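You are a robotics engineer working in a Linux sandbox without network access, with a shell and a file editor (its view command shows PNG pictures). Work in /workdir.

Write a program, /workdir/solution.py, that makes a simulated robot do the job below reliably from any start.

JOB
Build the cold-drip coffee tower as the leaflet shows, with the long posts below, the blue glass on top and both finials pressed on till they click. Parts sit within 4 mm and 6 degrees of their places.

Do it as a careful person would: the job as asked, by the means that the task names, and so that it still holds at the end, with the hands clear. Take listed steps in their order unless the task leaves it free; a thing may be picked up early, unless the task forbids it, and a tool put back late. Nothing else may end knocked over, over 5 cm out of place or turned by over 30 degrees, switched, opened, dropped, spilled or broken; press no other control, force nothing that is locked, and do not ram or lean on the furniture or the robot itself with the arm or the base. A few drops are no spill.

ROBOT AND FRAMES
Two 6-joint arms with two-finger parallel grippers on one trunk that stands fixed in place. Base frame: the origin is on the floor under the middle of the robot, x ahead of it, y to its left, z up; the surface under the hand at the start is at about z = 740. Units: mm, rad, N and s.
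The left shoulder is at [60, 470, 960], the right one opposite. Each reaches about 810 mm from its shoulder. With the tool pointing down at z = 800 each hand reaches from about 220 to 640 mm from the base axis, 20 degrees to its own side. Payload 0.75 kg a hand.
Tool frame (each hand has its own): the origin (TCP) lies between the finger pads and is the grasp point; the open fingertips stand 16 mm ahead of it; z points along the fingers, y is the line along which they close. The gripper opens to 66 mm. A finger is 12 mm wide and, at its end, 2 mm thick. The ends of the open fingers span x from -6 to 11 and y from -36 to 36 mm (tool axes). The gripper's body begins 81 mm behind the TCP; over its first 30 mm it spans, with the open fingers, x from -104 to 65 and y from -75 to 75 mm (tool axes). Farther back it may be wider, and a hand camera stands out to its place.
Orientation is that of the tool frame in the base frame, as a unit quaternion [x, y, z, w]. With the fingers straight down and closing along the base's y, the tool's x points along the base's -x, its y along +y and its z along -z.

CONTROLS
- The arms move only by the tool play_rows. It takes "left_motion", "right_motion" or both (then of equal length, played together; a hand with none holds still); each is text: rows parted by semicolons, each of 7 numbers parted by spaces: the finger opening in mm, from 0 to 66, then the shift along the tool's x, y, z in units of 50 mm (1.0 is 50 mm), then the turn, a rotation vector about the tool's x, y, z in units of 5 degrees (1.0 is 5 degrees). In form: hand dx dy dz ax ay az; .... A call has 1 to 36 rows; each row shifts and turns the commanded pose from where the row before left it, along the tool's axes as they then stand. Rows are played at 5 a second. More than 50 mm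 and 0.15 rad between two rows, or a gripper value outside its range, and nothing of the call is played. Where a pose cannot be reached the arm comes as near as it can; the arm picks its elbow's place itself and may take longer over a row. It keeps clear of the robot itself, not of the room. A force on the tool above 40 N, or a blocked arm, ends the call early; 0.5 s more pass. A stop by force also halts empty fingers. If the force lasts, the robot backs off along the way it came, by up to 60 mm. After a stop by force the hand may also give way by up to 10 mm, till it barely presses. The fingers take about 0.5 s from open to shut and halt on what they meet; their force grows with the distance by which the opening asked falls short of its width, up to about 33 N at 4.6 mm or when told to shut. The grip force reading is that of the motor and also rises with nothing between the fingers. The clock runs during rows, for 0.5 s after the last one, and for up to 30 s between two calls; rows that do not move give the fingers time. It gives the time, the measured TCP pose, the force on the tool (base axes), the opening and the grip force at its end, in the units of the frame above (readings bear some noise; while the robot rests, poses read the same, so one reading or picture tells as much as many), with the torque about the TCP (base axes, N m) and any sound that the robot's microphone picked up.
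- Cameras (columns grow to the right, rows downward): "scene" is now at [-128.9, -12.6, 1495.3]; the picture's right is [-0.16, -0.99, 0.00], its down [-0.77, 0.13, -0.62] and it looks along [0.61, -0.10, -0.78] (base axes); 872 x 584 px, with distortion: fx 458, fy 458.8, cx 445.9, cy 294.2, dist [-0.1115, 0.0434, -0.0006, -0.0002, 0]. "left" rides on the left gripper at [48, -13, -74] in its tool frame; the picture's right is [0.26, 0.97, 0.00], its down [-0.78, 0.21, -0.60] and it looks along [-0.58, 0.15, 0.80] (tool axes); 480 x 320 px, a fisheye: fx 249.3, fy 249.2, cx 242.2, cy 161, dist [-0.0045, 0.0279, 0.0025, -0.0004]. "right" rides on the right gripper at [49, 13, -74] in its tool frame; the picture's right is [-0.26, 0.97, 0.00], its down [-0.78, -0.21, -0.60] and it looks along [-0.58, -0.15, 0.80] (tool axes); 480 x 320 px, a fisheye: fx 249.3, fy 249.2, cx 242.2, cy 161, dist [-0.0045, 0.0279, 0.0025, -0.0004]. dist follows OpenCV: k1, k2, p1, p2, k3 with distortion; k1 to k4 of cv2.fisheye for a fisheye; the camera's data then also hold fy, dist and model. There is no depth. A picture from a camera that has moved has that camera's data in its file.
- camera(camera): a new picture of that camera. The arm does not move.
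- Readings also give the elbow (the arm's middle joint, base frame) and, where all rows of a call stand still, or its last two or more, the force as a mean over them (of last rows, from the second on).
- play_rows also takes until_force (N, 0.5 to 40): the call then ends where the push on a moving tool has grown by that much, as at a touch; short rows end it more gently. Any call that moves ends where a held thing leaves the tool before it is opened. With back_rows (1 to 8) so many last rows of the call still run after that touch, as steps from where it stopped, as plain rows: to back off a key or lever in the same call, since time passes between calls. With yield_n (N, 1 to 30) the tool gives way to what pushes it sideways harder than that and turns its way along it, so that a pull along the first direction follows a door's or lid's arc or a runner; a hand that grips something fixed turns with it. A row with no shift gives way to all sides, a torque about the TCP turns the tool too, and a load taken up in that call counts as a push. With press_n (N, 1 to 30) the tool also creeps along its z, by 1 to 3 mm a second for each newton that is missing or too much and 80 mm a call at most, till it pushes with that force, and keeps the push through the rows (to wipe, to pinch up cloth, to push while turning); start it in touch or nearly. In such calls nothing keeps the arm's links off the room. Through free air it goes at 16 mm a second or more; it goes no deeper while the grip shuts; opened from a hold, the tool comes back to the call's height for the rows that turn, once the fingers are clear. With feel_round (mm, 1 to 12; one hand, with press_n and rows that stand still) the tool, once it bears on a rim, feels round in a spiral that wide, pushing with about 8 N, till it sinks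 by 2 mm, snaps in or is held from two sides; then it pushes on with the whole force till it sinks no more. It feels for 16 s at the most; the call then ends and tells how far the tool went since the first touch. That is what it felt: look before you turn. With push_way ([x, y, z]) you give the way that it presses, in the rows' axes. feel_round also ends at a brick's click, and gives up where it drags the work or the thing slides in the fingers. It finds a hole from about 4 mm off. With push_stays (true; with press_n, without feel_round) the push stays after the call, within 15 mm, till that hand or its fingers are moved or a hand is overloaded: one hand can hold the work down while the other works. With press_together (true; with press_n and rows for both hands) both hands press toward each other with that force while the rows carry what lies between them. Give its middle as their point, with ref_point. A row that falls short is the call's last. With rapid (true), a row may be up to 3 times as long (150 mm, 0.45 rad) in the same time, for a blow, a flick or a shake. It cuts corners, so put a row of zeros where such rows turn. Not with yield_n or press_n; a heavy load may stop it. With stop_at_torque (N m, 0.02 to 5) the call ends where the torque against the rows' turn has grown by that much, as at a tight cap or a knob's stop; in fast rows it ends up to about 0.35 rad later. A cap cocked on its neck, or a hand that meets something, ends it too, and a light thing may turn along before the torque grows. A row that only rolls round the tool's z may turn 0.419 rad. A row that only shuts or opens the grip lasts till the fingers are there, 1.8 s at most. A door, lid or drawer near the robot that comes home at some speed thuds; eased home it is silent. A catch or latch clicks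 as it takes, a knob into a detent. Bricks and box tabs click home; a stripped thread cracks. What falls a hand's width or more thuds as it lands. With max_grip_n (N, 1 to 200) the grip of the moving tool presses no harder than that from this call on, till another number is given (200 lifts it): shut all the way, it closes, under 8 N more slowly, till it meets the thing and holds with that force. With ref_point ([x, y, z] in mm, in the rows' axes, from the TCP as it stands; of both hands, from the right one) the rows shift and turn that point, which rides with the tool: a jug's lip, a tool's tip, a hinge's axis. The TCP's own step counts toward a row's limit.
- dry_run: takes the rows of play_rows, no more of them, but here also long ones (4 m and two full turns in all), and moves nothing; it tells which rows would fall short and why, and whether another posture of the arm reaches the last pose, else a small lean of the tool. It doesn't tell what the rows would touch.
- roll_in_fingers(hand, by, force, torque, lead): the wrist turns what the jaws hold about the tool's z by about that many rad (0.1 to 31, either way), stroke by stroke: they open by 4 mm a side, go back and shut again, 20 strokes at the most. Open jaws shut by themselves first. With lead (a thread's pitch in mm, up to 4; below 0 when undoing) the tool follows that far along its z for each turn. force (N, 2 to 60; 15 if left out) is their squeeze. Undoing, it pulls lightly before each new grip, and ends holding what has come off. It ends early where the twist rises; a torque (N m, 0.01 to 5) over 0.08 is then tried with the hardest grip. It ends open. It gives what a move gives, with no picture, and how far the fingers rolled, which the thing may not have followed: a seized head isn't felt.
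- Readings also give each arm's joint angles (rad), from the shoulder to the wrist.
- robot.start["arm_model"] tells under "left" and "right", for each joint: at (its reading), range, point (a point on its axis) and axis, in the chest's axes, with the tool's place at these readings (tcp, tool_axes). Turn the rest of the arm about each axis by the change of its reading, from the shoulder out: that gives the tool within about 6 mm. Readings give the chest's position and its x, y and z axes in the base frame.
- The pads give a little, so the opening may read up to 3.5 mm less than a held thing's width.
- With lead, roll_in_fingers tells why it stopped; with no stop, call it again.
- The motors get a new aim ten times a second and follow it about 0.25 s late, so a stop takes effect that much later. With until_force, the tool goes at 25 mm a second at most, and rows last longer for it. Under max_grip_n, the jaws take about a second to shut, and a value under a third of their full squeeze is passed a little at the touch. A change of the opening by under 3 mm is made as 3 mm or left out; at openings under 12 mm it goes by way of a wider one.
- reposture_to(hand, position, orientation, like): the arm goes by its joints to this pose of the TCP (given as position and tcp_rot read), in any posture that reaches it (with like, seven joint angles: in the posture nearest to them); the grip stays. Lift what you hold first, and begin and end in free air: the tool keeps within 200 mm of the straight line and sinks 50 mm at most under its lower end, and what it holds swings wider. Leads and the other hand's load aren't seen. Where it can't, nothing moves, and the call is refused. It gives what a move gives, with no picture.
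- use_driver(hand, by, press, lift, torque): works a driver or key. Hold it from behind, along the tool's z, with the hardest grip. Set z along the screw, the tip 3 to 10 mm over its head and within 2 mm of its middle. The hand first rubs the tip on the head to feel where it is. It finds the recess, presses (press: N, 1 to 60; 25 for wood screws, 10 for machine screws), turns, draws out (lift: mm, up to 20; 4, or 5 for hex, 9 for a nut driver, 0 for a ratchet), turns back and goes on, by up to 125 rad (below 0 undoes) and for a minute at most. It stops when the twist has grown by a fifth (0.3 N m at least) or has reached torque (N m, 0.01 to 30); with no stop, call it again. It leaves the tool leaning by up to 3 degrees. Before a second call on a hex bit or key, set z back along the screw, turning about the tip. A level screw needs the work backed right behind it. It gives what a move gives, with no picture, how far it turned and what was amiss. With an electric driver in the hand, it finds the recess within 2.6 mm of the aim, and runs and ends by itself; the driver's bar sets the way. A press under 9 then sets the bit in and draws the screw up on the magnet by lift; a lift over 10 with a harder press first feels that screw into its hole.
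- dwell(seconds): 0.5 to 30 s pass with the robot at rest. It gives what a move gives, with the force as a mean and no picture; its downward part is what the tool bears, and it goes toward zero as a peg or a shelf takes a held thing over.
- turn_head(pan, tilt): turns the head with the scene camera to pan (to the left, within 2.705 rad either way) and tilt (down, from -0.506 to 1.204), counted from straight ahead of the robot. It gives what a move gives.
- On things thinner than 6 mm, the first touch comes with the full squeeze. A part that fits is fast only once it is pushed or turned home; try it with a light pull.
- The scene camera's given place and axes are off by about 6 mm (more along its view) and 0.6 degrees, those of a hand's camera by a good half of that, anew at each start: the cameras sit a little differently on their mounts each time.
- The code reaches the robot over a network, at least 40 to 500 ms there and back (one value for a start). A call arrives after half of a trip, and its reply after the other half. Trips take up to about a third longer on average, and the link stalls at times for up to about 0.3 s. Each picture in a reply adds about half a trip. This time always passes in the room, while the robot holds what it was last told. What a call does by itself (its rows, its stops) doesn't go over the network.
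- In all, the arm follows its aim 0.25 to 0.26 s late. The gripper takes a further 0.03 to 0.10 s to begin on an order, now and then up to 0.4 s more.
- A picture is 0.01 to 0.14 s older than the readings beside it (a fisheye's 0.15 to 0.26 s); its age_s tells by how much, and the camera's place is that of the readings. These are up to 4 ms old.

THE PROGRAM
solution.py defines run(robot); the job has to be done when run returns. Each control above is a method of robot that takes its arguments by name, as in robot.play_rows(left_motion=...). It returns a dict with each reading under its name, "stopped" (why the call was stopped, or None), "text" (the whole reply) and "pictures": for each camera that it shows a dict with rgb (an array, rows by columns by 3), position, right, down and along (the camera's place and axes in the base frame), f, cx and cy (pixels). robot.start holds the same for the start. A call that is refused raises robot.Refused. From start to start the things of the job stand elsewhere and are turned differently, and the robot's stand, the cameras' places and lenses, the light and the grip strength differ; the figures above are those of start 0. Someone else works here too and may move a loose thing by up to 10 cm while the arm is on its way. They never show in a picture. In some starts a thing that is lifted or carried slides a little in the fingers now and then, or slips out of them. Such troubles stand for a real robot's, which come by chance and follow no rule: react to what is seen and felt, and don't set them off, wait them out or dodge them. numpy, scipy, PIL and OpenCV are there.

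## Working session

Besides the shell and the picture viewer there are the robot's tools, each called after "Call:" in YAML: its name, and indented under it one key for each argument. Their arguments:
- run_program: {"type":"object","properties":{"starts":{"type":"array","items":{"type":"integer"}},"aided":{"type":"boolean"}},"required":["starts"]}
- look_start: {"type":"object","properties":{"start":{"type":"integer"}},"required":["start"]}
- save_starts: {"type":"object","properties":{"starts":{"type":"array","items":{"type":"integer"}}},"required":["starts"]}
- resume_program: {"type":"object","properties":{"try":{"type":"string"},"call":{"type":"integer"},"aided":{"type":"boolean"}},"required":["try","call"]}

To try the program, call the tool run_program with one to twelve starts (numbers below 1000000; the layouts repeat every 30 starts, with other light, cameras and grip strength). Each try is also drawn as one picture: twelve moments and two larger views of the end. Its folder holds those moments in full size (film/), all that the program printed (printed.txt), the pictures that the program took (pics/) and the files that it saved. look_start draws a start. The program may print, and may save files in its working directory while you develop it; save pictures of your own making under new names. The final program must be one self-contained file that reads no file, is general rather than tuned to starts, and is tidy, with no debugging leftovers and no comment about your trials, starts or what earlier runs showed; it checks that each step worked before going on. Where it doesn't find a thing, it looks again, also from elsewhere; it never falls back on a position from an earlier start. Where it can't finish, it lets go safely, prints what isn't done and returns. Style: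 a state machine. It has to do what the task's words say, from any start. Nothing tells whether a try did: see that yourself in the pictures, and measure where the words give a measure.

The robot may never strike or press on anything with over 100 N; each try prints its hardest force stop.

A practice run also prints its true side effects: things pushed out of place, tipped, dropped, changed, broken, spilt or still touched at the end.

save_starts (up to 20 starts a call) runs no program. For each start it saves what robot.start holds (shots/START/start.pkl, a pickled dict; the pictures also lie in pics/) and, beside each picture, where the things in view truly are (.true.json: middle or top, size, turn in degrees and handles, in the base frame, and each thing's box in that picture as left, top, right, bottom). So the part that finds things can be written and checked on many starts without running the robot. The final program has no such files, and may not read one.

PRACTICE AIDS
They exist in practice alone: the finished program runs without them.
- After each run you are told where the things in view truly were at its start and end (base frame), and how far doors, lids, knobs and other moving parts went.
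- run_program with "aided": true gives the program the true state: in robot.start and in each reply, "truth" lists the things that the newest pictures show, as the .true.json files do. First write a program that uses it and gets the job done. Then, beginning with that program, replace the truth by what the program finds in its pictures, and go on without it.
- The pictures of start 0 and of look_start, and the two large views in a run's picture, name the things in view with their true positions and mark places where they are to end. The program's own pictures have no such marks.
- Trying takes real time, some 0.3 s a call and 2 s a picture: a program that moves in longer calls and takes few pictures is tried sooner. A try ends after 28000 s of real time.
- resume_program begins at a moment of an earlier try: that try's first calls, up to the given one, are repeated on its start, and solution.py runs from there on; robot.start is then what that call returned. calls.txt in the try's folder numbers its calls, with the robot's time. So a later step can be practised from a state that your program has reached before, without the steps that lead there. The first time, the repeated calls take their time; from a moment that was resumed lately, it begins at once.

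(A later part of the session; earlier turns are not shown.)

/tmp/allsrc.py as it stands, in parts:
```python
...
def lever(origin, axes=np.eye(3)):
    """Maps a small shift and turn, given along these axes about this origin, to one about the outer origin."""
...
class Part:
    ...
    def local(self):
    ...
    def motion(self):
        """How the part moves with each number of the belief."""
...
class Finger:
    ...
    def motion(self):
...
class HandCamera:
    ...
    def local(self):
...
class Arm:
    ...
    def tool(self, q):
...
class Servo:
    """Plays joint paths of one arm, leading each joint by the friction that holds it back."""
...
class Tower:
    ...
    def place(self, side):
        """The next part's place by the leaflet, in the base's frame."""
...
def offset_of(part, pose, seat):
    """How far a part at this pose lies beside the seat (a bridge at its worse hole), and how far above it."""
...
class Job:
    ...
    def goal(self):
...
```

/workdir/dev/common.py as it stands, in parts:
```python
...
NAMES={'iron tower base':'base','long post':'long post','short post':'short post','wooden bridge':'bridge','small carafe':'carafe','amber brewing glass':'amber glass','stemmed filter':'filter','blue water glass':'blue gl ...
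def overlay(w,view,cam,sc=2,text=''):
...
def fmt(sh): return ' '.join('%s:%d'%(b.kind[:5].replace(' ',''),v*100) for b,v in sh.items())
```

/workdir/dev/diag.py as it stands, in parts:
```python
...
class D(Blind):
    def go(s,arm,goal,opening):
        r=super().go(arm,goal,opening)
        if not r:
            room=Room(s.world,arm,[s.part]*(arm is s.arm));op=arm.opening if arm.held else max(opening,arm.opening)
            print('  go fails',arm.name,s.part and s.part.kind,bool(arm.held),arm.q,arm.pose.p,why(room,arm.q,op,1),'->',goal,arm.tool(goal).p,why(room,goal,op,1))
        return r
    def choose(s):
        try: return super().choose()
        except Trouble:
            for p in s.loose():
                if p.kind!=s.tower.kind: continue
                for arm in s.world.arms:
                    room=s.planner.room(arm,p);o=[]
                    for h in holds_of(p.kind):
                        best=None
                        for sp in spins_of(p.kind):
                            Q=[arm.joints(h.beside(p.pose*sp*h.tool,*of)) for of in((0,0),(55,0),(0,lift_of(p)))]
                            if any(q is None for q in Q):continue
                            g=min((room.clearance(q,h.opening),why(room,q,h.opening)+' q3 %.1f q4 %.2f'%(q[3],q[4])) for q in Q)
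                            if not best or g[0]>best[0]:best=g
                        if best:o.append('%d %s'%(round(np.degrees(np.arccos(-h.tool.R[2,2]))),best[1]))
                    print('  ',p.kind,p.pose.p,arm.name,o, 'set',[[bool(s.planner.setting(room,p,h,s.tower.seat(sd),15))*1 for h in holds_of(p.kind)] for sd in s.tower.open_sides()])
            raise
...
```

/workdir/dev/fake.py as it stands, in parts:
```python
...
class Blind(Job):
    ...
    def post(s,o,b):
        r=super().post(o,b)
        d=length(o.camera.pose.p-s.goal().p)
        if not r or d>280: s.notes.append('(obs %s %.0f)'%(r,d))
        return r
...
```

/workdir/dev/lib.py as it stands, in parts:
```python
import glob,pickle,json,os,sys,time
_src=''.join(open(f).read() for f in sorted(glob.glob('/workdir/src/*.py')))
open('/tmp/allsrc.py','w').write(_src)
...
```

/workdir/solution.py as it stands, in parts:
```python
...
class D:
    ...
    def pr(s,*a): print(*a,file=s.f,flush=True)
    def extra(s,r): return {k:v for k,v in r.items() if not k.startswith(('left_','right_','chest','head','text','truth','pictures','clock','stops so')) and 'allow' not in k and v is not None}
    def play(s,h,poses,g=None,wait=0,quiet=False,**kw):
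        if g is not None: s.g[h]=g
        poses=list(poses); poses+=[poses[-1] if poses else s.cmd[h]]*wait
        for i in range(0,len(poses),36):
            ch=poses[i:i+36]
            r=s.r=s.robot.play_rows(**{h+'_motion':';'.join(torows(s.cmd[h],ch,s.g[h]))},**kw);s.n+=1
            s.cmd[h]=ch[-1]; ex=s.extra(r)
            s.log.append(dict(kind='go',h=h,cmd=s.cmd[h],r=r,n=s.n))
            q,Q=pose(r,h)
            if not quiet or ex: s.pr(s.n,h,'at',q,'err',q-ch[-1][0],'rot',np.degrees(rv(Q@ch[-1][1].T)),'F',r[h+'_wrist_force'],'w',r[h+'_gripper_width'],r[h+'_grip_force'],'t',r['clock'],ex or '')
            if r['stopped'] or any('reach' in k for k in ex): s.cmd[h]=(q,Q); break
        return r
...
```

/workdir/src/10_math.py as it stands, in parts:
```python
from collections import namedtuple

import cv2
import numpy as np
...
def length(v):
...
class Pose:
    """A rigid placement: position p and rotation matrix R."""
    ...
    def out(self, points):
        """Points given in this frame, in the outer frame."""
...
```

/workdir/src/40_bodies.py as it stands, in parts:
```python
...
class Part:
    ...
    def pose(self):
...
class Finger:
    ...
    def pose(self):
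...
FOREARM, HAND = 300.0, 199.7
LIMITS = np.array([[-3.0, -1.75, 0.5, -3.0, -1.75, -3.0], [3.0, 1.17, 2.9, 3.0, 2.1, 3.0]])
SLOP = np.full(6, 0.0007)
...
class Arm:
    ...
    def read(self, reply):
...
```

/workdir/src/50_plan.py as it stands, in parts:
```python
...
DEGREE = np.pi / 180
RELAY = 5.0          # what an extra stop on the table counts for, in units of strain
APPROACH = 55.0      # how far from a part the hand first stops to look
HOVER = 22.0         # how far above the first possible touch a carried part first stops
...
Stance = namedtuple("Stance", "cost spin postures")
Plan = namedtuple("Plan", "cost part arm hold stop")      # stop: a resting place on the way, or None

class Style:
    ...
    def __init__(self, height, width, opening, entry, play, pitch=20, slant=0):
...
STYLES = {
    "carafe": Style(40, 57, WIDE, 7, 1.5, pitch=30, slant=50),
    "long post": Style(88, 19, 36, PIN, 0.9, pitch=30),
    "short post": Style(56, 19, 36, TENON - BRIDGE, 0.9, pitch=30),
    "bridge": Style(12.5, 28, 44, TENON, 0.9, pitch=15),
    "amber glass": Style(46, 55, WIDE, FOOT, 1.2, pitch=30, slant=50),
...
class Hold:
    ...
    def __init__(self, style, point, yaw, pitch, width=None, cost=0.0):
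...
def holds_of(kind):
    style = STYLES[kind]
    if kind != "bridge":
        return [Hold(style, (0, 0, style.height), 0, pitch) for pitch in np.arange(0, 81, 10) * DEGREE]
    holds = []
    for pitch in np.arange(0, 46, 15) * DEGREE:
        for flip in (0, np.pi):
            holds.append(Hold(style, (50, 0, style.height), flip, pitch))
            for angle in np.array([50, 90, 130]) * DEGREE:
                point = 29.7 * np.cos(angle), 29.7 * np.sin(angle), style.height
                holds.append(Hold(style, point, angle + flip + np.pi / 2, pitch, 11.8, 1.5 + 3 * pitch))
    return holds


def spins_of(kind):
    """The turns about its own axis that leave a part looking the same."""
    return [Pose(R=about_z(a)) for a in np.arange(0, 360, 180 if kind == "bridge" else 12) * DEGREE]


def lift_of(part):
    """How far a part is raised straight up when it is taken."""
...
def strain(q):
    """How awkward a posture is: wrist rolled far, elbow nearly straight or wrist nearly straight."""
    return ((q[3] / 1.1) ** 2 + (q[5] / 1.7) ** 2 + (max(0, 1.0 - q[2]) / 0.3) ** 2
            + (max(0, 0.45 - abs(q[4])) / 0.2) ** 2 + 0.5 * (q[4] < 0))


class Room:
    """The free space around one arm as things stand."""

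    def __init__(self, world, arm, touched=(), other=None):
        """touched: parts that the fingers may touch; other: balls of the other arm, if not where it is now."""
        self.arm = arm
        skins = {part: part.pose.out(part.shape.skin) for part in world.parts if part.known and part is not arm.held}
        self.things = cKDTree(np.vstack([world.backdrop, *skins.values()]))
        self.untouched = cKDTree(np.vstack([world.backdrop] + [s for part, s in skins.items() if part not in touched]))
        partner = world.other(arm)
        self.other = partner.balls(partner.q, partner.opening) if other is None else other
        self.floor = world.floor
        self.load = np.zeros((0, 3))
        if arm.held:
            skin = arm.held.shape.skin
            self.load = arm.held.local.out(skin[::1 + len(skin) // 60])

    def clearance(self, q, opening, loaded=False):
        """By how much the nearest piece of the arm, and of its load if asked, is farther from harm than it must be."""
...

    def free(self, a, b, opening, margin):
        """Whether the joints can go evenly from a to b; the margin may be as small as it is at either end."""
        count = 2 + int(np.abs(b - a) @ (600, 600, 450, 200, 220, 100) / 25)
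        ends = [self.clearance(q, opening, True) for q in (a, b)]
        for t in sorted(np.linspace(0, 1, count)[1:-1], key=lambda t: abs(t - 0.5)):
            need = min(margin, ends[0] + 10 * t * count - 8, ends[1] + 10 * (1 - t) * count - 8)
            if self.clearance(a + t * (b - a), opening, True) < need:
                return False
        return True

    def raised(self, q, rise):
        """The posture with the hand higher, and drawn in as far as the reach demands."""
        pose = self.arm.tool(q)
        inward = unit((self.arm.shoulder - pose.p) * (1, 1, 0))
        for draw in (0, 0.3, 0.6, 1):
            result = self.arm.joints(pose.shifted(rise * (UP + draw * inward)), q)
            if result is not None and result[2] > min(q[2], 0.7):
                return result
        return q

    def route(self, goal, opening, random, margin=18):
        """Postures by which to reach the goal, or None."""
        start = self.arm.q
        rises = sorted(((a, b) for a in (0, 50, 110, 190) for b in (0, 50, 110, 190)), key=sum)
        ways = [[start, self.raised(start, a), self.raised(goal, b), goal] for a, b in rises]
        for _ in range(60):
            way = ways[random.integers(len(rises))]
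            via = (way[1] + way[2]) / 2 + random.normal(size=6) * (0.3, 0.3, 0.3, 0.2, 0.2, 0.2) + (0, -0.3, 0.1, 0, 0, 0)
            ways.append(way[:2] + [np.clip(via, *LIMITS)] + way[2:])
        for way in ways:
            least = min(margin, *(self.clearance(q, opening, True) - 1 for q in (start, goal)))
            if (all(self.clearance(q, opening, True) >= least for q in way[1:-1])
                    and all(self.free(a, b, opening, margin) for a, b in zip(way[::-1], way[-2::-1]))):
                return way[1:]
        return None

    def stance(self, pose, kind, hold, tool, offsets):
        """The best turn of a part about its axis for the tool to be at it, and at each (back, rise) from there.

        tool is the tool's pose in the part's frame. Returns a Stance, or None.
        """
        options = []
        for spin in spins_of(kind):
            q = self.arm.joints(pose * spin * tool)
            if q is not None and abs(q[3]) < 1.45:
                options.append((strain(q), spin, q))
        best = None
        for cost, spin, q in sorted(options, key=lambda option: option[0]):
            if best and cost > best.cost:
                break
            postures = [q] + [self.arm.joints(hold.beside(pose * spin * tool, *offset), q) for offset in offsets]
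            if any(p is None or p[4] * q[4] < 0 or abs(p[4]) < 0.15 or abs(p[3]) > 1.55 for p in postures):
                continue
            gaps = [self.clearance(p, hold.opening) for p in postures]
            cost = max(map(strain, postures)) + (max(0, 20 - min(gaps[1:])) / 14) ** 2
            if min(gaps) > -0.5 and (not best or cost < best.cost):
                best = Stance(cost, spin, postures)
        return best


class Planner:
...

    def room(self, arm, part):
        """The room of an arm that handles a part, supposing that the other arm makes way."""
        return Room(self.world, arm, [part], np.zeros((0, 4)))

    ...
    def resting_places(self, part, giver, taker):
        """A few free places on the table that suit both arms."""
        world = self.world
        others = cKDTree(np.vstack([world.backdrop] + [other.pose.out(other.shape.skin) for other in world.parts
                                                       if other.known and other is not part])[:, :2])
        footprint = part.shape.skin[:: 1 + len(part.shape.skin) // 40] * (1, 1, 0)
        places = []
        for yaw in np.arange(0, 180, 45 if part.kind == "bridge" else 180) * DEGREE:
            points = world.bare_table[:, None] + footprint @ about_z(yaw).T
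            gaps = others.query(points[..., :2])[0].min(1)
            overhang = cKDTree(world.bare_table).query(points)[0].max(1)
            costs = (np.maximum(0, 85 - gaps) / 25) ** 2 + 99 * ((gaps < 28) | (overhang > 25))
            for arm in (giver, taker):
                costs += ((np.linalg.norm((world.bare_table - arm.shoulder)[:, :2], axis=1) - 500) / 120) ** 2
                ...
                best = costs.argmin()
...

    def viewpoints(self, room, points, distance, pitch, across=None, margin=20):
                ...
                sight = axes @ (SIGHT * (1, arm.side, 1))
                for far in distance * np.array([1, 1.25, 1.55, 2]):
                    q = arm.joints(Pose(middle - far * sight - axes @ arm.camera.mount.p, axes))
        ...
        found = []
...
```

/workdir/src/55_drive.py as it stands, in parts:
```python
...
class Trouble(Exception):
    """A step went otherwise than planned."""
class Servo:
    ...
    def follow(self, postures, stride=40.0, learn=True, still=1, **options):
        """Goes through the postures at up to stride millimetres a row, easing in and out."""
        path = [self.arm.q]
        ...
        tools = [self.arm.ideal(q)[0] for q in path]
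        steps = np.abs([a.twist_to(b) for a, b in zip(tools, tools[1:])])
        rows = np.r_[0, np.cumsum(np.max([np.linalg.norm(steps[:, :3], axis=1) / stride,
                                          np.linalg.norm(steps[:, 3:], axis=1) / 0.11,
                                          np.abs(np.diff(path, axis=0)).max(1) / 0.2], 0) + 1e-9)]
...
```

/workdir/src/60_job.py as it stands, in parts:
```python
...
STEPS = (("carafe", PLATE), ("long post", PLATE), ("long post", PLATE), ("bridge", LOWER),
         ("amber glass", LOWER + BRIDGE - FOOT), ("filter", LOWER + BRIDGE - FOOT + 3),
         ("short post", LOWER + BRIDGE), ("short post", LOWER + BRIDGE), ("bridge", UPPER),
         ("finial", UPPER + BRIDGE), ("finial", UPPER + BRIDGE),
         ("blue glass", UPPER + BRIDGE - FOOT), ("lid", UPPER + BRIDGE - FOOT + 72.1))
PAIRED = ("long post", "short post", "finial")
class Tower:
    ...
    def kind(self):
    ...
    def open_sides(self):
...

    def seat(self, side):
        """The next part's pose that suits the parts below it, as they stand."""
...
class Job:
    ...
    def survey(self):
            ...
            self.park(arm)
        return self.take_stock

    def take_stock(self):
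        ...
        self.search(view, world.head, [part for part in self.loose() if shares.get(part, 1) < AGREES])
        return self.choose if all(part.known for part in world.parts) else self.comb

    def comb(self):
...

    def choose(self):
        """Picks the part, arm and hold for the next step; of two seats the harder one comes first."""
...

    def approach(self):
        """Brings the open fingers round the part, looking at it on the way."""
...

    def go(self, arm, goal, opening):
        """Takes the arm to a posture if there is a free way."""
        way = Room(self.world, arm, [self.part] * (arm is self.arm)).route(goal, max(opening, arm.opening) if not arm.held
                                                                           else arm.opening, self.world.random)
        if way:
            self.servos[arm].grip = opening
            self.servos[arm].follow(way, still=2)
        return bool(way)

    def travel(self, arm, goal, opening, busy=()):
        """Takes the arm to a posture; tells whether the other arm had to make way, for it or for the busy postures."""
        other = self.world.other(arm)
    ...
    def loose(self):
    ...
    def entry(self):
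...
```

```bash
cd /workdir; python3 - <<'E'
def sub(p,a,b,n=1):
    s=open(p).read(); assert s.count(a)>=1,(p,a); open(p,'w').write(s.replace(a,b) if n==0 else s.replace(a,b,n))
def between(p,a,b,new):
    s=open(p).read();i=s.index(a);j=s.index(b,i);open(p,'w').write(s[:i]+new+s[j:])
P='src/50_plan.py'
sub('src/40_bodies.py','[[-3.0, -1.75, 0.5, -3.0, -1.75, -3.0], [3.0, 1.17, 2.9, 3.0, 2.1, 3.0]]','[[-3.0, -1.75, 0.42, -3.0, -1.75, -3.0], [3.0, 1.2, 2.9, 3.0, 2.1, 3.0]]')
sub(P,'np.arange(0, 81, 10) * DEGREE','np.r_[0:50:10, 45:86:5] * DEGREE')
sub(P,'''+ (max(0, 0.45 - abs(q[4])) / 0.2) ** 2 + 0.5 * (q[4] < 0))''','''+ (max(0, 0.45 - abs(q[4])) / 0.2) ** 2 + 0.5 * (q[4] < 0) + (max(0, q[1] - 1.1) / 0.07) ** 2)


def span(a, b):
    """Roughly how many millimetres the hand travels between two postures."""
    return np.linalg.norm((np.asarray(b) - a) * (600, 600, 450, 200, 220, 100), axis=-1)''')
between(P,'    def __init__(self, world, arm, touched','        partner =','''    def __init__(self, world, arm, touched=None, other=None, outlook=None):
        """touched: a part that the fingers may touch; other: balls of the other arm, if not where it is now."""
        self.arm = arm
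        outlook = outlook or Outlook([], np.zeros((0, 3)))
        skins = {part: part.pose.out(part.shape.skin) for part in world.parts
                 if part.known and part is not arm.held and part not in outlook.gone}
        fixed = [world.backdrop, outlook.added]
        self.things = cKDTree(np.vstack(fixed + list(skins.values())))
        self.untouched = cKDTree(np.vstack(fixed + [skin for part, skin in skins.items() if part is not touched]))
''')
sub(P,'''Plan = namedtuple''','''Outlook = namedtuple("Outlook", "gone added")             # parts that will have left, and points that will be taken
Plan = namedtuple''')
between(P,'    def free(','    def raised','')
between(P,'    def route(','    def stance','''    def route(self, goal, opening, random):
        """Postures by which to reach the goal, or None; near either end the margin may be as small as it is there."""
        start = self.arm.q
        ends = [(q, self.clearance(q, opening, True)) for q in (start, goal)]

        def free(a, b):
            for t in sorted(np.linspace(0, 1, 2 + int(span(a, b) / (8 + margin)))[1:], key=lambda t: abs(t - 0.6)):
                q = a + t * (b - a)
                if self.clearance(q, opening, True) < min(margin, *(gap - 2 + 0.15 * span(q, end) for end, gap in ends)):
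                    return False
            return True

        for margin in (20, 12, 6):
            for first, last in sorted(product((0, 50, 110, 190), repeat=2), key=sum):
                way = [start, self.raised(start, first), self.raised(goal, last), goal]
                if all(free(a, b) for a, b in zip(way, way[1:])):
                    return way[1:]
            way = grow_way(start, goal, free, random)
            if way:
                return way[1:]
        return None

''')
sub(P,'''class Room:''','''def grow_way(start, goal, free, random):
    """Grows a tree of free steps from either end until they meet; gives the way without its detours, or None."""
    trees = [[(start, None)], [(goal, None)]]
    for attempt in range(700):
        target = start + random.random() * (goal - start) + random.normal(size=6) * (0.3, 0.35, 0.35, 0.3, 0.3, 0.3)
        target, tips = np.clip(target - (0, 0.25, 0, 0, 0, 0), *LIMITS), []
        for tree, steps in zip(trees[::1 - 2 * (attempt % 2)], (2, 99)):
            node = tree[span(target, [q for q, _ in tree]).argmin()]
            for _ in range(steps):
                far = span(node[0], target)
                q = node[0] + (target - node[0]) * min(1, 45 / max(far, 1))
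                if far < 1 or not free(node[0], q):
                    break
                node = q, node
                tree.append(node)
            tips.append(node)
            target = node[0]
        if span(tips[0][0], tips[1][0]) < 1:
            halves = [[], []]
            for half, node in zip(halves, tips[::1 - 2 * (attempt % 2)]):
                while node:
                    half.append(node[0])
                    node = node[1]
            rest, way = halves[0][::-1][1:] + halves[1][1:], [start]
            while rest:
                index = next((i for i in range(len(rest) - 1, 0, -1) if free(way[-1], rest[i])), 0)
                way, rest = way + [rest[index]], rest[index + 1:]
            return way
    return None


class Room:''')
sub('src/10_math.py','from collections import namedtuple\n','from collections import namedtuple\nfrom itertools import islice, product\n')
between(P,'    def room(self','        footprint =','''    def room(self, arm, part, outlook=None):
        """The room of an arm that handles a part, supposing that the other arm makes way."""
        return Room(self.world, arm, part, np.zeros((0, 4)), outlook)

    def taking(self, room, part, hold):
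        return room.stance(part.pose, part.kind, hold, hold.tool, ((APPROACH, 0), (25, 0), (0, lift_of(part))))

    def setting(self, room, part, hold, place, entry, tool=None):
        return room.stance(place, part.kind, hold, tool or hold.tool, ((0, entry + HOVER), (25, 0), (APPROACH, 0)))

    def costs(self, part, stance_of, outlook=None):
        """For each arm and hold that has a stance its cost, the cheapest first."""
        rooms = [self.room(arm, part, outlook) for arm in self.world.arms]
        found = [((room.arm, hold), stance.cost + hold.cost / 2) for room in rooms for hold in HOLDS[part.kind]
                 if (stance := stance_of(room, hold))]
        return dict(sorted(found, key=lambda entry: entry[1]))

    def takings(self, part, outlook=None):
        return self.costs(part, lambda room, hold: self.taking(room, part, hold), outlook)

    def settings(self, part, seat, outlook=None):
        return self.costs(part, lambda room, hold: self.setting(room, part, hold, seat, STYLES[part.kind].entry), outlook)

    def transfer(self, part, takings, settings):
        """The cheapest way to bring a part to a seat, or None.

        Where no hold suits both ends, the part is first set down on the table, to be taken anew.
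        """
        plans = [Plan(takings[key] + settings[key], part, *key, None) for key in takings if key in settings]
        if min((plan.cost for plan in plans), default=99) > RELAY + min(settings.values(), default=0):
            plans.append(self.shunt(part, takings, settings))
        return min(filter(None, plans), key=lambda plan: plan.cost, default=None)

    def shunt(self, part, takings, settings, outlook=None):
        """The best way to set a part down where it can then be taken for its seat, or None."""
        if not takings or not settings:
            return None
        plans = []
        rooms = [{arm: self.room(arm, part, when) for arm in self.world.arms} for when in (None, outlook)]
        for spot in self.resting_places(part, next(iter(takings))[0], next(iter(settings))[0]):
            ends = []
            for table, room in zip((takings, settings), rooms):
                options = ((table[arm, hold] + hold.cost / 2 + found.cost, arm, hold) for arm, hold in table
                           if (found := self.setting(room[arm], part, hold, spot, 0)))
                ends.append(min(islice(options, 3), key=lambda end: end[0], default=None))
            if all(ends):
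                plans.append(Plan(RELAY + 0.5 * ends[0][0] + ends[1][0], part, *ends[0][1:], spot))
        return min(plans, key=lambda plan: plan.cost, default=None)

    def resting_places(self, part, giver, taker):
        """A few free places on the table that suit both arms."""
        world = self.world
        others = cKDTree(np.vstack([world.backdrop] + [other.pose.out(other.shape.skin) for other in world.parts
                                                       if other.known and other is not part])[:, :2])
''')
sub(P,'''def spins_of(kind):''','''HOLDS = {kind: holds_of(kind) for kind in STYLES}


def spins_of(kind):''')
sub(P,'np.array([1, 1.25, 1.55, 2])','np.array([1, 1.25, 1.55, 2, 2.6])')
D='src/55_drive.py'
sub(D,'''        """Goes through the postures at up to stride millimetres a row, easing in and out."""''','''        """Goes through the postures, easing in and out; stride gives the millimetres a row, maybe by posture."""''')
sub(D,'''        steps = np.abs(''','''        stride = np.array([stride(q) for q in path[1:]]) if callable(stride) else stride
        steps = np.abs(''')
sub(D,'''np.linalg.norm(steps[:, 3:], axis=1) / 0.11,''','''np.linalg.norm(steps[:, 3:], axis=1) / np.minimum(stride / 250, 0.13),''')
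J='src/60_job.py'
between(J,'    def go(self','    def travel','''    def go(self, arm, goal, opening):
        """Takes the arm to a posture if there is a free way, slowly where it is narrow."""
        room = Room(self.world, arm, self.part if arm is self.arm else None)
        width = arm.opening if arm.held else max(opening, arm.opening)
        way = room.route(goal, width, self.world.random)
        if way:
            self.servos[arm].grip = opening
            self.servos[arm].follow(way, lambda q: np.clip(8 + room.clearance(q, width, True), 14, 45), still=2)
        return bool(way)

''')
between(J,'    def choose(self','    def approach','''    def look_ahead(self):
        """Moves aside a part that the growing tower would bar from the hands."""
        planner, tower = self.planner, self.tower
        for part in self.loose():
            if part.kind in STYLES and length((part.pose.p - tower.base.pose.p)[:2]) < 260:
                outlook, seat = tower.outlook(part.kind, self.loose())
                later = min(planner.takings(part, outlook).values(), default=99)
                takings = planner.takings(part) if later > RELAY else {}
                if min(takings.values(), default=99) < later - RELAY:
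                    plan = planner.shunt(part, takings, planner.settings(part, seat, outlook), outlook)
                    if plan:
                        _, self.part, self.arm, self.hold, self.stop = plan
                        return self.approach
        return self.choose

    def choose(self):
        """Picks the part, arm and hold for the next step; of two seats the harder one comes first."""
        planner, tower, options = self.planner, self.tower, []
        takings = {part: planner.takings(part) for part in self.loose() if part.kind == tower.kind}
        for side in tower.open_sides():
            settings = planner.settings(next(iter(takings)), tower.seat(side))
            plans = [plan for part in takings if (plan := planner.transfer(part, takings[part], settings))]
            if plans:
                options.append((min(settings.values()), min(plans, key=lambda plan: plan.cost), side))
        if not options:
            raise Trouble(f"no way to bring the {tower.kind} to its seat")
        _, (_, self.part, self.arm, self.hold, self.stop), self.side = max(options, key=lambda option: option[0])
        return self.approach

''')
sub(J,'return self.choose if all','return self.look_ahead if all')
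sub(J,'''                return self.choose
            arm =''','''                return self.look_ahead
            arm =''')
sub(J,'''    def seat(self, side):''','''    def outlook(self, kind, loose):
        """How things will stand when the last part of a kind has its turn, and a seat of that kind."""
        kinds = [step[0] for step in STEPS]
        last = max(number for number, other in enumerate(kinds) if other == kind)
        poses = [self.base.pose * Pose((SPAN * (other in PAIRED) * (-1) ** number, 0, height))
                 for number, (other, height) in enumerate(STEPS)]
        added = [poses[number].out(SHAPES[kinds[number]].skin) for number in range(len(self.built), last)]
        gone = [part for part in loose if part.kind in STYLES and part.kind not in kinds[last:]]
        return Outlook(gone, np.vstack(added + [np.zeros((0, 3))])), poses[last]

    def seat(self, side):''')
sub('dev/fake.py','''    def choose(s):
        r=super().choose();h=s.hold
''','''    def approach(s):
        r=super().approach();h=s.hold
''')
sub('dev/diag.py','[s.part]*(arm is s.arm)','s.part if arm is s.arm else None')
sub('dev/fake.py','if not r or d>280','if not r or d>330')
E
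cd dev; export OMP_NUM_THREADS=1 OPENBLAS_NUM_THREADS=1; timeout 575 python3 fake.py
```

```text
0 t25 sim484 pics227 car:R10 lon:L30~ lon:R30 lon:L40 bri:R15 amb:R20 fil:R20 sho:L45 sho:L30~ sho:R20 (obs True 400) bri:R30r fin:R40 fin:R20 blu:R50 lid:R30 
1 t26 sim424 pics215 car:R50 lon:L30 lon:L30 bri:L15 amb:L40 fil:R60 sho:L30 sho:L30 bri:L45 fin:L40 fin:L20 blu:R65 lid:L55 
2 t38 sim474 pics221 car:R20 lon:L20~ lon:R30 (obs False 851) lon:L45 bri:R15 (obs True 397) amb:R20 fil:R30 sho:R40 (obs True 397) sho:R40 bri:R15 fin:R10 fin:R0 blu:R20 lid:R10 
3 t24 sim319 pics168 car:R10 lon:L50 lon:L30 bri:R0 amb:R20 fil:R20 sho:L55 sho:L30 bri:R45 fin:R30 trouble: no way to bring the finial to its seat
4 t29 sim505 pics227 car:R20 lon:R55 (obs True 397) lon:L30 bri:R0 (obs True 393) amb:R20 fil:R30 sho:R40 (obs True 397) sho:R40 bri:L15~ bri:R15 (obs True 393) fin:R20 fin:L0~ fin:R20 blu:R10 lid:R20 
5 t34 sim423 pics215 car:R10 lon:L30 lon:L30 bri:R30 amb:R10 fil:R10 sho:L30 sho:L40 bri:L15r fin:R40 fin:R10 blu:R20 lid:R20 
6 t35 sim527 pics239 amb:R30~ car:R10 lon:L30~ lon:R30 (obs True 393) lon:L40 bri:R15 amb:R20 fil:R20 sho:L30~ sho:R20 (obs True 400) sho:L40 bri:L0~ bri:R30 fin:R45 fin:R20 blu:R30 lid:R40 
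7 t21 sim450 pics221 car:R30 lon:L50 lon:L30 bri:R30 amb:R30 fil:R40 sho:L60 sho:L40 bri:L0~ bri:R30 fin:R55 fin:R20 blu:R50 lid:R50 
8 t37 sim446 pics221 car:R10 lon:L20 lon:L40 bri:L30 amb:R30 fil:R10 sho:L55 sho:L30 bri:L30~r bri:R0 fin:R30 fin:R20 blu:R20 lid:R20 
9 t29 sim508 pics233 car:R20 lon:L40~ lon:R30 lon:L50 bri:R15 amb:R20 fil:R30 sho:L40~ sho:R40 sho:L60 bri:L15~ bri:R30 fin:R50 fin:R20 blu:R45 lid:R55 
10 t34 sim544 pics239 car:R20 lon:L30~ lon:R20 lon:L30~ lon:R20 (obs True 400) bri:R15r amb:R10 fil:R40 (obs True 411) sho:R50 (obs True 392) sho:L30~ sho:R20 (obs True 392) bri:L15~ bri:R15r fin:R20 fin:R45 blu:R20 lid:R45 
11 t26 sim495 pics233 car:R45 lon:L20~ lon:R50 (obs True 403) lon:L50 bri:R30r amb:R50 fil:R45 sho:L20~ sho:R55 sho:L55 bri:L15~ bri:R45 fin:R55 fin:R30 blu:R50 lid:R55 
12 t32 sim471 pics227 sho:R70~ car:R10 lon:L75 lon:L45 bri:R30 amb:R20 fil:R30 sho:R50 sho:L75 bri:L0~ bri:R30 fin:R50 fin:R20 blu:R50 lid:R50 
13 t32 sim505 pics227 car:R20 lon:R45 (obs True 397) lon:L30~ lon:R20 (obs True 400) bri:R30 (obs True 384) amb:R10 fil:R10 sho:R30 sho:R30 (obs True 395) bri:L0~r bri:R15 (obs True 507) fin:R40 fin:R20 (obs True 392) blu:R20 lid:R10 
14 t26 sim423 pics215 car:R40 lon:L20 lon:L20 bri:L0 amb:L20 fil:L30 (obs True 340) sho:L20 sho:L20 bri:L15r fin:L30 fin:R50 blu:L30 lid:L30 
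15 t30 sim488 pics233 sho:R55~ sho:R30~ car:R20 lon:R50 lon:L40 bri:R15 amb:R20 fil:R20 sho:R30 sho:R20 bri:L15~ bri:R15 fin:R45 fin:R10 blu:R30 lid:R40 
16 t28 sim418 pics215 car:R20 lon:L30 lon:L30 bri:R30 amb:R30 fil:R45 sho:L30 sho:L40 bri:L45r fin:L40 fin:R20 blu:R45 lid:R50 
17 t24 sim421 pics215 car:R40 lon:L20 lon:L20 bri:R30 amb:R45 fil:R50 sho:L30 sho:L20 bri:L30r fin:L30 fin:R30 blu:R55 lid:L40 
18 t33 sim432 pics215 car:R30 lon:L20 lon:L30 bri:L15 amb:L30 fil:R45 sho:L20 sho:L40 bri:L30r fin:R30 fin:L20 blu:R55 lid:L30 
19 t27 sim419 pics215 car:R30 lon:L45 lon:L20 bri:L30 amb:L30 fil:R40 sho:L55 sho:L20 bri:L30 fin:L55 fin:L30 blu:R50 lid:R50 
20 t25 sim414 pics215 car:R10 lon:L55 lon:L30 bri:R15 amb:R30 fil:R20 sho:L60 sho:L40 bri:R30 fin:R50 fin:R10 blu:R50 lid:R40 
21 t34 sim412 pics215 car:R30 lon:L55 lon:L30 bri:R30 amb:R45 fil:R45 sho:L60 sho:L40 bri:L45r fin:R55 fin:L40 blu:R50 lid:R55 
22 t27 sim465 pics221 car:R10 lon:L30 lon:L50 bri:R15 amb:R10 fil:R10 sho:R40 sho:L60 bri:R30r fin:R30 fin:L30~ fin:R20 blu:R20 lid:R10 
23 t33 sim446 pics221 car:R20 lon:L30 lon:L50 bri:R0 amb:R30 fil:R20 sho:L30 sho:L55 bri:L0~ bri:R15 fin:R40 fin:L40 blu:R20 lid:R30 
24 t35 sim418 pics215 car:R40 lon:L40 lon:L20 bri:L30 amb:R40 fil:L40 sho:L55 sho:L20 bri:L30 fin:L50 fin:R40 blu:R55 lid:R55 
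25 t36 sim431 pics215 car:R10 lon:L45 lon:L30 bri:R30r (obs True 397) amb:R10 fil:R10 sho:L55 sho:L30 bri:R45 fin:R20 fin:R45 blu:R20 lid:R20 
26 t30 sim485 pics221 car:R10 lon:R45 (obs False 984) (obs True 397) lon:L30~ lon:R20 bri:R15 (obs True 389) amb:R10 fil:R20 (obs True 420) sho:R30 (obs True 392) sho:R40 (obs True 395) bri:R30r (obs True 384) fin:R20 (obs False 448) (obs True 392) fin:R10 blu:R20 lid:R20 (obs True 394) 
27 t38 sim465 pics221 car:R30~ car:L20 lon:L30 lon:L30 bri:L15 amb:R60 fil:L30 sho:L40 sho:L30 bri:L15 fin:L40 fin:L20 blu:R70 lid:L30 
28 t43 sim415 pics215 car:R20 lon:L30 lon:L20 bri:L30 amb:R20 fil:L30 sho:L50 sho:L20 bri:L30 fin:R20 fin:L20 blu:R40 lid:L40 
29 t39 sim443 pics215 car:R0 lon:L55 lon:L30 bri:R30 amb:R20 fil:R20 sho:R40 (obs True 397) sho:L30 bri:L45 fin:R20 fin:R40 blu:R10 lid:R10 
```

```bash
cd /workdir; cat > dev/tail.py <<'E'

# ======== development only
import pickle,time,os,traceback
np.set_printoptions(precision=1,suppress=True,linewidth=200)
OUT=open('out.txt','w')
def say(*a): print(*a,file=OUT,flush=True)
_print=print
def print(*a): _print(*a);say('##',*a)
class Proxy:
    def __init__(s,robot):
        s.robot=robot;s.start=robot.start;s.Refused=robot.Refused;s.n=0;s.truth=None;s.clock=0;s.last=None
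    def __getattr__(s,name):
        def call(**k):
            r=getattr(s.robot,name)(**k);s.n+=1
            if r.get('truth') is not None: s.truth=r['truth']
            s.clock=r.get('clock',s.clock)
            if name!='camera': s.last=r
            ex={a:v for a,v in r.items() if not a.startswith(('left_','right_','chest','head','text','truth','pictures','clock','stops so')) and 'allow' not in a and v is not None}
            if ex: say('   extra',s.n,ex)
            return r
        return call
def state_of(j):
    w=j.world;B=w.parts+w.arms;ix=lambda b:None if b is None else B.index(b);pr=lambda p:None if p is None else (p.p,p.R)
    return dict(mean=w.belief.mean.copy(),cov=w.belief.cov.copy(),parts=[(pr(p.anchor),ix(p.carrier)) for p in w.parts],
        arms=[(a.q,a.opening,ix(a.held),a.calibrated,pr(a.camera.mount),a.camera.white) for a in w.arms],head=(pr(w.head.given),w.head.white),floor=w.floor,
        built=[ix(p) for p in j.tower.built],servos=[(pr(v.aim),v.grip,v.way,v.lead.copy()) for v in j.servos.values()],
        job=(ix(j.part),ix(j.arm),j.hold and HOLDS[j.part.kind].index(j.hold),pr(j.stop),pr(j.spin),j.side))
def restore(j,S):
    w=j.world;B=w.parts+w.arms;ob=lambda i:None if i is None else B[i];po=lambda p:None if p is None else Pose(*p)
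    w.belief.mean,w.belief.cov=S['mean'].copy(),S['cov'].copy();w.floor=S['floor']
    for p,(a,c) in zip(w.parts,S['parts']): p.anchor,p.carrier=po(a),ob(c)
    for a,(q,o,h,c,m,wh) in zip(w.arms,S['arms']): a.q,a.opening,a.held,a.calibrated,a.camera.mount,a.camera.white=q,o,ob(h),c,po(m),wh
    w.head.given,w.head.white=po(S['head'][0]),S['head'][1];j.tower.built=[ob(i) for i in S['built']]
    for v,(a,g,way,lead) in zip(j.servos.values(),S['servos']): v.aim,v.grip,v.way,v.lead=po(a),g,way,lead
    p,a,h,st,sp,j.side=S['job'];j.part,j.arm,j.stop,j.spin=ob(p),ob(a),po(st),po(sp);j.hold=None if h is None else HOLDS[j.part.kind][h]
    if 'backdrop' in S: w.backdrop,w.bare_table=S['backdrop'],S['bare']
def keep(name,obj):
    os.makedirs('dump',exist_ok=True);pickle.dump(obj,open('dump/'+name+'.pkl','wb'))
STATES='survey take_stock comb look_ahead choose approach grasp carry set_down align insert withdraw press release inspect recover finish'.split()
_follow=Servo.follow
def follow(s,postures,*a,**k):
    try: _follow(s,postures,*a,**k)
    finally:
        want=s.arm.tool(postures[-1]);r=s.reply;h=s.arm.name
        say('   %d %.0fs mv %s to %s err %s dq %s F %s w %.1f g %.0f'%(s.robot.n,s.robot.clock,h[0].upper(),want.p.round(),s.arm.pose.p-want.p,((s.arm.q-postures[-1])*1e3).round().astype(int),np.round(r.get(h+'_wrist_force',0)).astype(int),s.arm.opening,s.arm.squeeze))
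Servo.follow=follow
class Dev(Job):
    def __init__(s,robot):
        super().__init__(robot)
        for n in STATES+[n for n in MORE if hasattr(s,n)]:
            if hasattr(s,n): setattr(s,n,s.wrap(n,getattr(s,n)))
    def wrap(s,n,f):
        def g():
            if len(s.tower.built)>=STOP_AT and n=='take_stock': return None
            info=''
            if n=='approach': info='%s %s pitch %.0f w %.0f side %s stop %s at %s'%(s.part.kind,s.arm.name,np.degrees(np.arccos(-s.hold.tool.R[2,2])),s.hold.width,s.side,s.stop and s.stop.p,s.part.pose.p)
            say('%s [%d] call %d t %.0f real %.0f %s'%(n.upper(),len(s.tower.built),s.robot.n,s.robot.clock,time.time()-T0,info))
            keep('s%03d_%s'%(s.robot.n,n),dict(state_of(s),backdrop=s.world.backdrop,bare=s.world.bare_table))
            r=f()
            if n=='survey':
                for a in s.world.arms: say('  ',a.name,'offsets',s.world.belief.mean[a.offsets]*1e3,'pad',a.pad)
                say('  ',[(p.kind[:5],p.pose.p[:2].round().tolist()) if p.known else p.kind for p in s.world.parts])
            if n=='inspect': say('   seated',s.part.kind,s.part.local.p-s.tower_place.p,'lean %.1f'%np.degrees(s.part.local.lean))
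            return r
        return g
    def let_go(s,*a,**k):
        s.tower_place=s.tower.place(s.side or 0);return super().let_go(*a,**k)
    def snap(s,cam):
        S=state_of(s);v=super().snap(cam);keep('v%03d'%s.robot.n,dict(S,cam=cam.name,truth=s.robot.truth));return v
    def look(s,cam,*a,**k):
        v,sh=super().look(cam,*a,**k);n=s.robot.n;p=s.part;t=''
        if p is not None and p.known:
            t='%s %d'%(p.kind[:5],100*sh.get(p,-.01))
            if p.carrier in s.world.arms and s.spin is not None and len(s.tower.built)<13:
                g=s.goal();M=p.motion()-s.world.base.motion();M=lever(-p.pose.p)@M;sg=np.sqrt(np.diag(M@s.world.belief.cov@M.T))
                t+=' off %s (%.1f) sig %s lean %.1f inhand %s'%(p.pose.p-g.p,offset_of(p,p.pose,g)[0],sg[:3],np.degrees(p.pose.lean),(p.local*s.hold.tool).p if p.kind=='bridge' else p.local.out((0,0,STYLES[p.kind].height))-s.arm.pad)
            T=[u for u in s.robot.truth or [] if NAMES.get(u['name'])==p.kind]
            if T:
                c=p.pose.out(p.shape.middle);u=min(T,key=lambda u:length(u['centre']-c));t+=' | err %s tilt %s'%(c-u['centre'],u['tilt'])
        bad={b:x for b,x in sh.items() if x<.6}
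        say('   %d look %s %s | mean %d of %d %s'%(n,cam.name[0].upper(),t,100*np.mean(list(sh.values()) or [0]),len(sh),fmt(bad)))
        if OVERLAYS: os.makedirs('ov',exist_ok=True);cv2.imwrite('ov/%03d.jpg'%n,overlay(s.world,v,cam,1 if cam.name=='scene' else 2,str(n)),[1,88])
        return v,sh
MORE=[];STOP_AT=99;OVERLAYS=True;RESUME=None;T0=time.time()
def run(robot):
    try:
        p=Proxy(robot)
        if RESUME:
            d,name=RESUME;p.start=pickle.load(open('/workdir/runs/%s/dump/start.pkl'%d,'rb'));j=Dev(p);p.n=int(name[1:4]);restore(j,pickle.load(open('/workdir/runs/%s/dump/%s.pkl'%(d,name),'rb')))
            j.survey=getattr(j,name[5:])
        else: j=Dev(p)
        keep('start',p.start);j.run()
    except Exception: say(traceback.format_exc());raise
    say('END real %.0f'%(time.time()-T0),os.getcwd(),os.path.exists('/workdir/src'))
E
cat > build.sh <<'E'
#!/bin/bash
# ./build.sh [extra python lines]  -> development build;  ./build.sh final -> final build
cd /workdir
if [ "$1" = final ]; then cat src/*.py > solution.py; else cat src/*.py dev/common.py dev/tail.py > solution.py; echo -e "$1" >> solution.py; fi
python3 -m py_compile solution.py && wc -l solution.py; rm -rf __pycache__
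E
chmod +x build.sh; ./build.sh "STOP_AT=4"
```

```text
1863 solution.py
```

Call:
run_program:
  starts: [19]
  aided: true

```text
start 19: the program crashed; ended at 0 s after 0 calls; force stops 0; side effects: none; picture: runs/013_start19/film.png
truly, at the start (base frame, mm): iron tower base middle [521.0, 15.0, 759.0], turned 172.0 degrees; long post middle [532.0, 325.0, 817.0], turned -94.0 degrees; short post middle [526.0, 226.0, 797.0], turned -94.0 degrees; wooden bridge middle [319.0, 366.0, 746.0], turned -77.0 degrees; long post middle [529.0, 276.0, 817.0], turned -94.0 degrees; short post middle [522.0, 176.0, 797.0], turned -94.0 degrees; wooden bridge middle [430.0, 260.0, 746.0], turned -90.0 degrees; small carafe middle [531.0, -200.0, 778.0], turned 6.0 degrees; amber brewing glass middle [315.0, -69.0, 769.0], turned 42.0 degrees; stemmed filter middle [471.0, -97.0, 774.0], turned -97.0 degrees; blue water glass middle [491.0, -295.0, 780.0], turned 47.0 degrees; wooden lid middle [372.0, -167.0, 755.0], turned -33.0 degrees; brass finial middle [366.0, 92.0, 752.0], turned 42.0 degrees; brass finial middle [603.0, 222.0, 752.0], turned -11.0 degrees; peg board middle [527.0, 251.0, 752.0], turned -94.0 degrees
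truly, at the end (base frame, mm): iron tower base middle [521.0, 15.0, 759.0], turned 172.0 degrees; long post middle [532.0, 325.0, 817.0], turned -94.0 degrees; short post middle [526.0, 226.0, 797.0], turned -94.0 degrees; wooden bridge middle [319.0, 366.0, 746.0], turned -77.0 degrees; long post middle [529.0, 276.0, 817.0], turned -94.0 degrees; short post middle [522.0, 176.0, 797.0], turned -94.0 degrees; wooden bridge middle [430.0, 260.0, 746.0], turned -90.0 degrees; small carafe middle [531.0, -200.0, 778.0], turned 6.0 degrees; amber brewing glass middle [315.0, -69.0, 769.0], turned 42.0 degrees; stemmed filter middle [471.0, -97.0, 774.0], turned -97.0 degrees; blue water glass middle [491.0, -295.0, 780.0], turned 47.0 degrees; wooden lid middle [372.0, -167.0, 755.0], turned -33.0 degrees; brass finial middle [366.0, 92.0, 752.0], turned 42.0 degrees; brass finial middle [603.0, 222.0, 752.0], turned -11.0 degrees; peg board middle [527.0, 251.0, 752.0], turned -94.0 degrees
Traceback (most recent call last):
  File "solution.py", line 1860, in run
    keep('start',p.start);j.run()
                          ~~~~~^^
  File "solution.py", line 1444, in run
    state = state()
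  File "solution.py", line 1825, in g
    say('%s [%d] call %d t %.0f real %.0f %s'%(n.upper(),len(s.tower.built),s.robot.n,s.robot.clock,time.time()-T0,info))
    ~~~^^^^^^^^^^^^^^^^^^^^^^^^^^^^^^^^^^^^^^^^^^^^^^^^^^^^^^^^^^^^^^^^^^^^^^^^^^^^^^^^^^^^^^^^^^^^^^^^^^^^^^^^^^^^^^^^^^
  File "solution.py", line 1774, in say
    def say(*a): print(*a,file=OUT,flush=True)
                 ~~~~~^^^^^^^^^^^^^^^^^^^^^^^^
TypeError: print() got an unexpected keyword argument 'file'

During handling of the above exception, another exception occurred:

Traceback (most recent call last):
  File "solution.py", line 1861, in run
    except Exception: say(traceback.format_exc());raise
                      ~~~^^^^^^^^^^^^^^^^^^^^^^^^
  File "solution.py", line 1774, in say
    def say(*a): print(*a,file=OUT,flush=True)
                 ~~~~~^^^^^^^^^^^^^^^^^^^^^^^^
TypeError: print() got an unexpected keyword argument 'file'
```

```bash
cd /workdir; sed -i 's/^def say(\*a): print(/def say(*a): _print(/' dev/tail.py; ./build.sh "STOP_AT=4"
```

```text
1863 solution.py
```

Call:
run_program:
  starts: [19]
  aided: true

```text
start 19: the program ran to its end; ended at 60 s after 28 calls; force stops 0; side effects: tower carafe is still touched; picture: runs/014_start19/film.png
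truly, at the start (base frame, mm): iron tower base middle [521.0, 15.0, 759.0], turned 172.0 degrees; long post middle [532.0, 325.0, 817.0], turned -94.0 degrees; short post middle [526.0, 226.0, 797.0], turned -94.0 degrees; wooden bridge middle [319.0, 366.0, 746.0], turned -77.0 degrees; long post middle [529.0, 276.0, 817.0], turned -94.0 degrees; short post middle [522.0, 176.0, 797.0], turned -94.0 degrees; wooden bridge middle [430.0, 260.0, 746.0], turned -90.0 degrees; small carafe middle [531.0, -200.0, 778.0], turned 6.0 degrees; amber brewing glass middle [315.0, -69.0, 769.0], turned 42.0 degrees; stemmed filter middle [471.0, -97.0, 774.0], turned -97.0 degrees; blue water glass middle [491.0, -295.0, 780.0], turned 47.0 degrees; wooden lid middle [372.0, -167.0, 755.0], turned -33.0 degrees; brass finial middle [366.0, 92.0, 752.0], turned 42.0 degrees; brass finial middle [603.0, 222.0, 752.0], turned -11.0 degrees; peg board middle [527.0, 251.0, 752.0], turned -94.0 degrees
truly, at the end (base frame, mm): iron tower base middle [521.0, 15.0, 759.0], turned 172.0 degrees; long post middle [532.0, 325.0, 817.0], turned -94.0 degrees; short post middle [526.0, 226.0, 797.0], turned -94.0 degrees; wooden bridge middle [319.0, 366.0, 746.0], turned -77.0 degrees; long post middle [529.0, 276.0, 817.0], turned -94.0 degrees; short post middle [522.0, 176.0, 797.0], turned -94.0 degrees; wooden bridge middle [430.0, 260.0, 746.0], turned -90.0 degrees; small carafe middle [530.0, -202.0, 793.0], turned 7.0 degrees; amber brewing glass middle [315.0, -69.0, 769.0], turned 42.0 degrees; stemmed filter middle [471.0, -97.0, 774.0], turned -97.0 degrees; blue water glass middle [491.0, -295.0, 780.0], turned 47.0 degrees; wooden lid middle [372.0, -167.0,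 755.0], turned -33.0 degrees; brass finial middle [366.0, 92.0, 752.0], turned 42.0 degrees; brass finial middle [603.0, 222.0, 752.0], turned -11.0 degrees; coffee tower leaflet middle [801.0, -242.0, 873.0], turned -92.0 degrees
trouble: the carafe is not seen in the fingers
```

```bash
cd /workdir; cat runs/014_start19/out.txt | cut -c1-260; ls runs/014_start19 runs/014_start19/ov; cat > ov.py <<'E'
import sys,glob,cv2,numpy as np
# ov.py run cols scale n1 n2 ...   (rN = raw picture)
d=sorted(glob.glob('/workdir/runs/%03d_start%s'%(int(sys.argv[1].split('_')[0]),(sys.argv[1].split('_')+['*'])[1])))[0];cols=int(sys.argv[2]);sc=float(sys.argv[3]);ims=[]
for n in sys.argv[4:]:
    if n[0]=='r':
        f=glob.glob(d+'/pics/%03d_*.png'%int(n[1:]))[0];im=cv2.imread(f)
        if 'scene' not in f: im=cv2.resize((255*(im[::-1,::-1]/255.)**.8).astype(np.uint8),None,fx=2,fy=2,interpolation=cv2.INTER_CUBIC)
    elif n[0]=='f': im=cv2.imread(sorted(glob.glob(d+'/film/*'))[int(n[1:])])
    else: im=cv2.imread(d+'/ov/%03d.jpg'%int(n))
    ims.append(cv2.resize(im,(int(960*sc),int(640*sc)),interpolation=cv2.INTER_AREA))
while len(ims)%cols: ims.append(ims[0]*0)
cv2.imwrite('/workdir/pics/a.png',np.vstack([np.hstack(ims[i:i+cols]) for i in range(0,len(ims),cols)]))
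E
python3 ov.py 14 2 0.8 22 24 28 r28
```

```text
SURVEY [0] call 0 t 0 real 0 
   2 4s mv L to [ 230.  520. 1020.] err [-2.2 -0.1  1.7] dq [-11 -20   6   7  -3 -16] F [4 1 2] w 65.9 g 0
   3 8s mv R to [ 230. -520. 1020.] err [-2.9  0.7 -0.4] dq [-25 -20  13  21  -6 -30] F [ 3 -1  2] w 65.9 g 0
   extra 4 {'taken': ''}
   5 17s mv L to [353. 238. 968.] err [ 0.8  0.2 -1.2] dq [ 2  6 -4 -7  3  4] F [-4  4  0] w 65.9 g 0
   extra 6 {'taken': ''}
   6 look L  | mean 95 of 11 
   7 20s mv L to [225. 234. 886.] err [2.5 0.1 2.8] dq [ -1  -6  -4 -11   3   7] F [ 4 -5 -2] w 65.9 g 0
   extra 8 {'taken': ''}
   8 look L  | mean 95 of 12 
   9 23s mv L to [439.  82. 830.] err [-2.4 -0.2 -1.7] dq [  5   2   1 -12   7  11] F [-4  5  2] w 65.9 g 0
   extra 10 {'taken': ''}
   10 look L  | mean 94 of 8 
   11 28s mv L to [ 230.  520. 1020.] err [-0.3 -2.4 -0.3] dq [ -9  -9   6  20  -5 -15] F [5 0 2] w 65.9 g 0
   12 31s mv R to [ 353. -239.  967.] err [-0.6 -0.4  0.9] dq [-1 -5  4  2 -2 -4] F [-3 -3  0] w 65.9 g 0
   extra 13 {'taken': ''}
   13 look R  | mean 94 of 8 
   14 34s mv R to [ 225. -235.  885.] err [1.4 2.4 3.3] dq [ 2 -8 -4 -1 -3  4] F [ 4  4 -1] w 65.9 g 0
   extra 15 {'taken': ''}
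   15 look R  | mean 97 of 15 
   16 38s mv R to [427. -32. 829.] err [-2.5  2.8 -0.9] dq [ 8  5 -7 -3  8  2] F [-4 -4  2] w 65.9 g 0
   extra 17 {'taken': ''}
   17 look R  | mean 93 of 8 
   18 43s mv R to [ 230. -520. 1020.] err [-2.1  0.9 -1.1] dq [-25  -7   8  23   1 -28] F [4 0 2] w 65.9 g 0
   left offsets [-17.8  -7.1  -6.2  59.9  34.7  72.8] pad [2.5 0.3 6. ]
   right offsets [ 23.5   3.4  -6.9 -79.7  27.5  38.8] pad [2.5 0.1 6. ]
   [('base', [514.0, 15.0]), ('board', [521.0, 251.0]), ('long ', [526.0, 326.0]), ('long ', [522.0, 276.0]), ('short', [519.0, 226.0]), ('short', [516.0, 176.0]), ('bridg', [311.0, 366.0]), ('bridg', [423.0, 261.0]), ('blue ', [485.0, -295.0]), ('caraf', [524
TAKE_STOCK [0] call 18 t 43 real 83 
   extra 19 {'taken': ''}
   19 look S  | mean 96 of 19 
LOOK_AHEAD [0] call 19 t 43 real 86 
CHOOSE [0] call 19 t 43 real 88 
APPROACH [0] call 19 t 43 real 88 carafe right pitch 30 w 57 side 0 stop None at [ 524.2 -200.3  740. ]
   20 51s mv R to [ 485. -183.  822.] err [ 0.   3.1 -0.1] dq [ 3  2 -3  0 -6  5] F [-1 -1  1] w 65.9 g 0
   extra 21 {'taken': ''}
   21 look R caraf 73 | err [-6.5 -0.3  0. ] tilt 0 | mean 90 of 5 
   22 53s mv R to [ 506. -192.  802.] err [-2.4  3.8  0.1] dq [ 8  0 -2  6  2  5] F [-4 -3  2] w 65.9 g 0
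   extra 23 {'taken': ''}
   23 look R caraf 68 | err [-6.5 -0.3  0. ] tilt 0 | mean 89 of 4 
   24 55s mv R to [ 524. -200.  786.] err [-1.   2.8 -0.1] dq [ 3  1 -3  9 -1 -5] F [-5 -3  3] w 65.9 g 0
   25 56s mv R to [ 524. -200.  786.] err [-0.8  0.4 -0.9] dq [ 2  3 -3  4  5 -7] F [-2 -2  0] w 65.9 g 0
GRASP [0] call 25 t 56 real 111 
   27 59s mv R to [ 523. -200.  811.] err [-2.2 -1.4 -8.8] dq [ 0 18 -4  5  5  0] F [ 0  0 -6] w 59.2 g 33
   extra 28 {'taken': ''}
   28 look R caraf 0 | err [-6.4  0.4  0.2] tilt 1 | mean 53 of 4 blue:27 caraf:0
## trouble: the carafe is not seen in the fingers
RECOVER [0] call 28 t 59 real 119 
END real 119 /workdir/runs/014_start19 True
runs/014_start19:
calls.txt
dump
film
film.png
out.txt
ov
pics
printed.txt
solution.py

runs/014_start19/ov:
006.jpg
008.jpg
010.jpg
013.jpg
015.jpg
017.jpg
019.jpg
021.jpg
023.jpg
028.jpg[ WARN:0@0.018] global loadsave.cpp:275 findDecoder imread_('/workdir/runs/014_start19/ov/022.jpg'): can't open/read file: check file path/integrity
Traceback (most recent call last):
  File "/workdir/ov.py", line 10, in <module>
    ims.append(cv2.resize(im,(int(960*sc),int(640*sc)),interpolation=cv2.INTER_AREA))
               ~~~~~~~~~~^^^^^^^^^^^^^^^^^^^^^^^^^^^^^^^^^^^^^^^^^^^^^^^^^^^^^^^^^^^
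cv2.error: OpenCV(4.12.0) /io/opencv/modules/imgproc/src/resize.cpp:4208: error: (-215:Assertion failed) !ssize.empty() in function 'resize'
```

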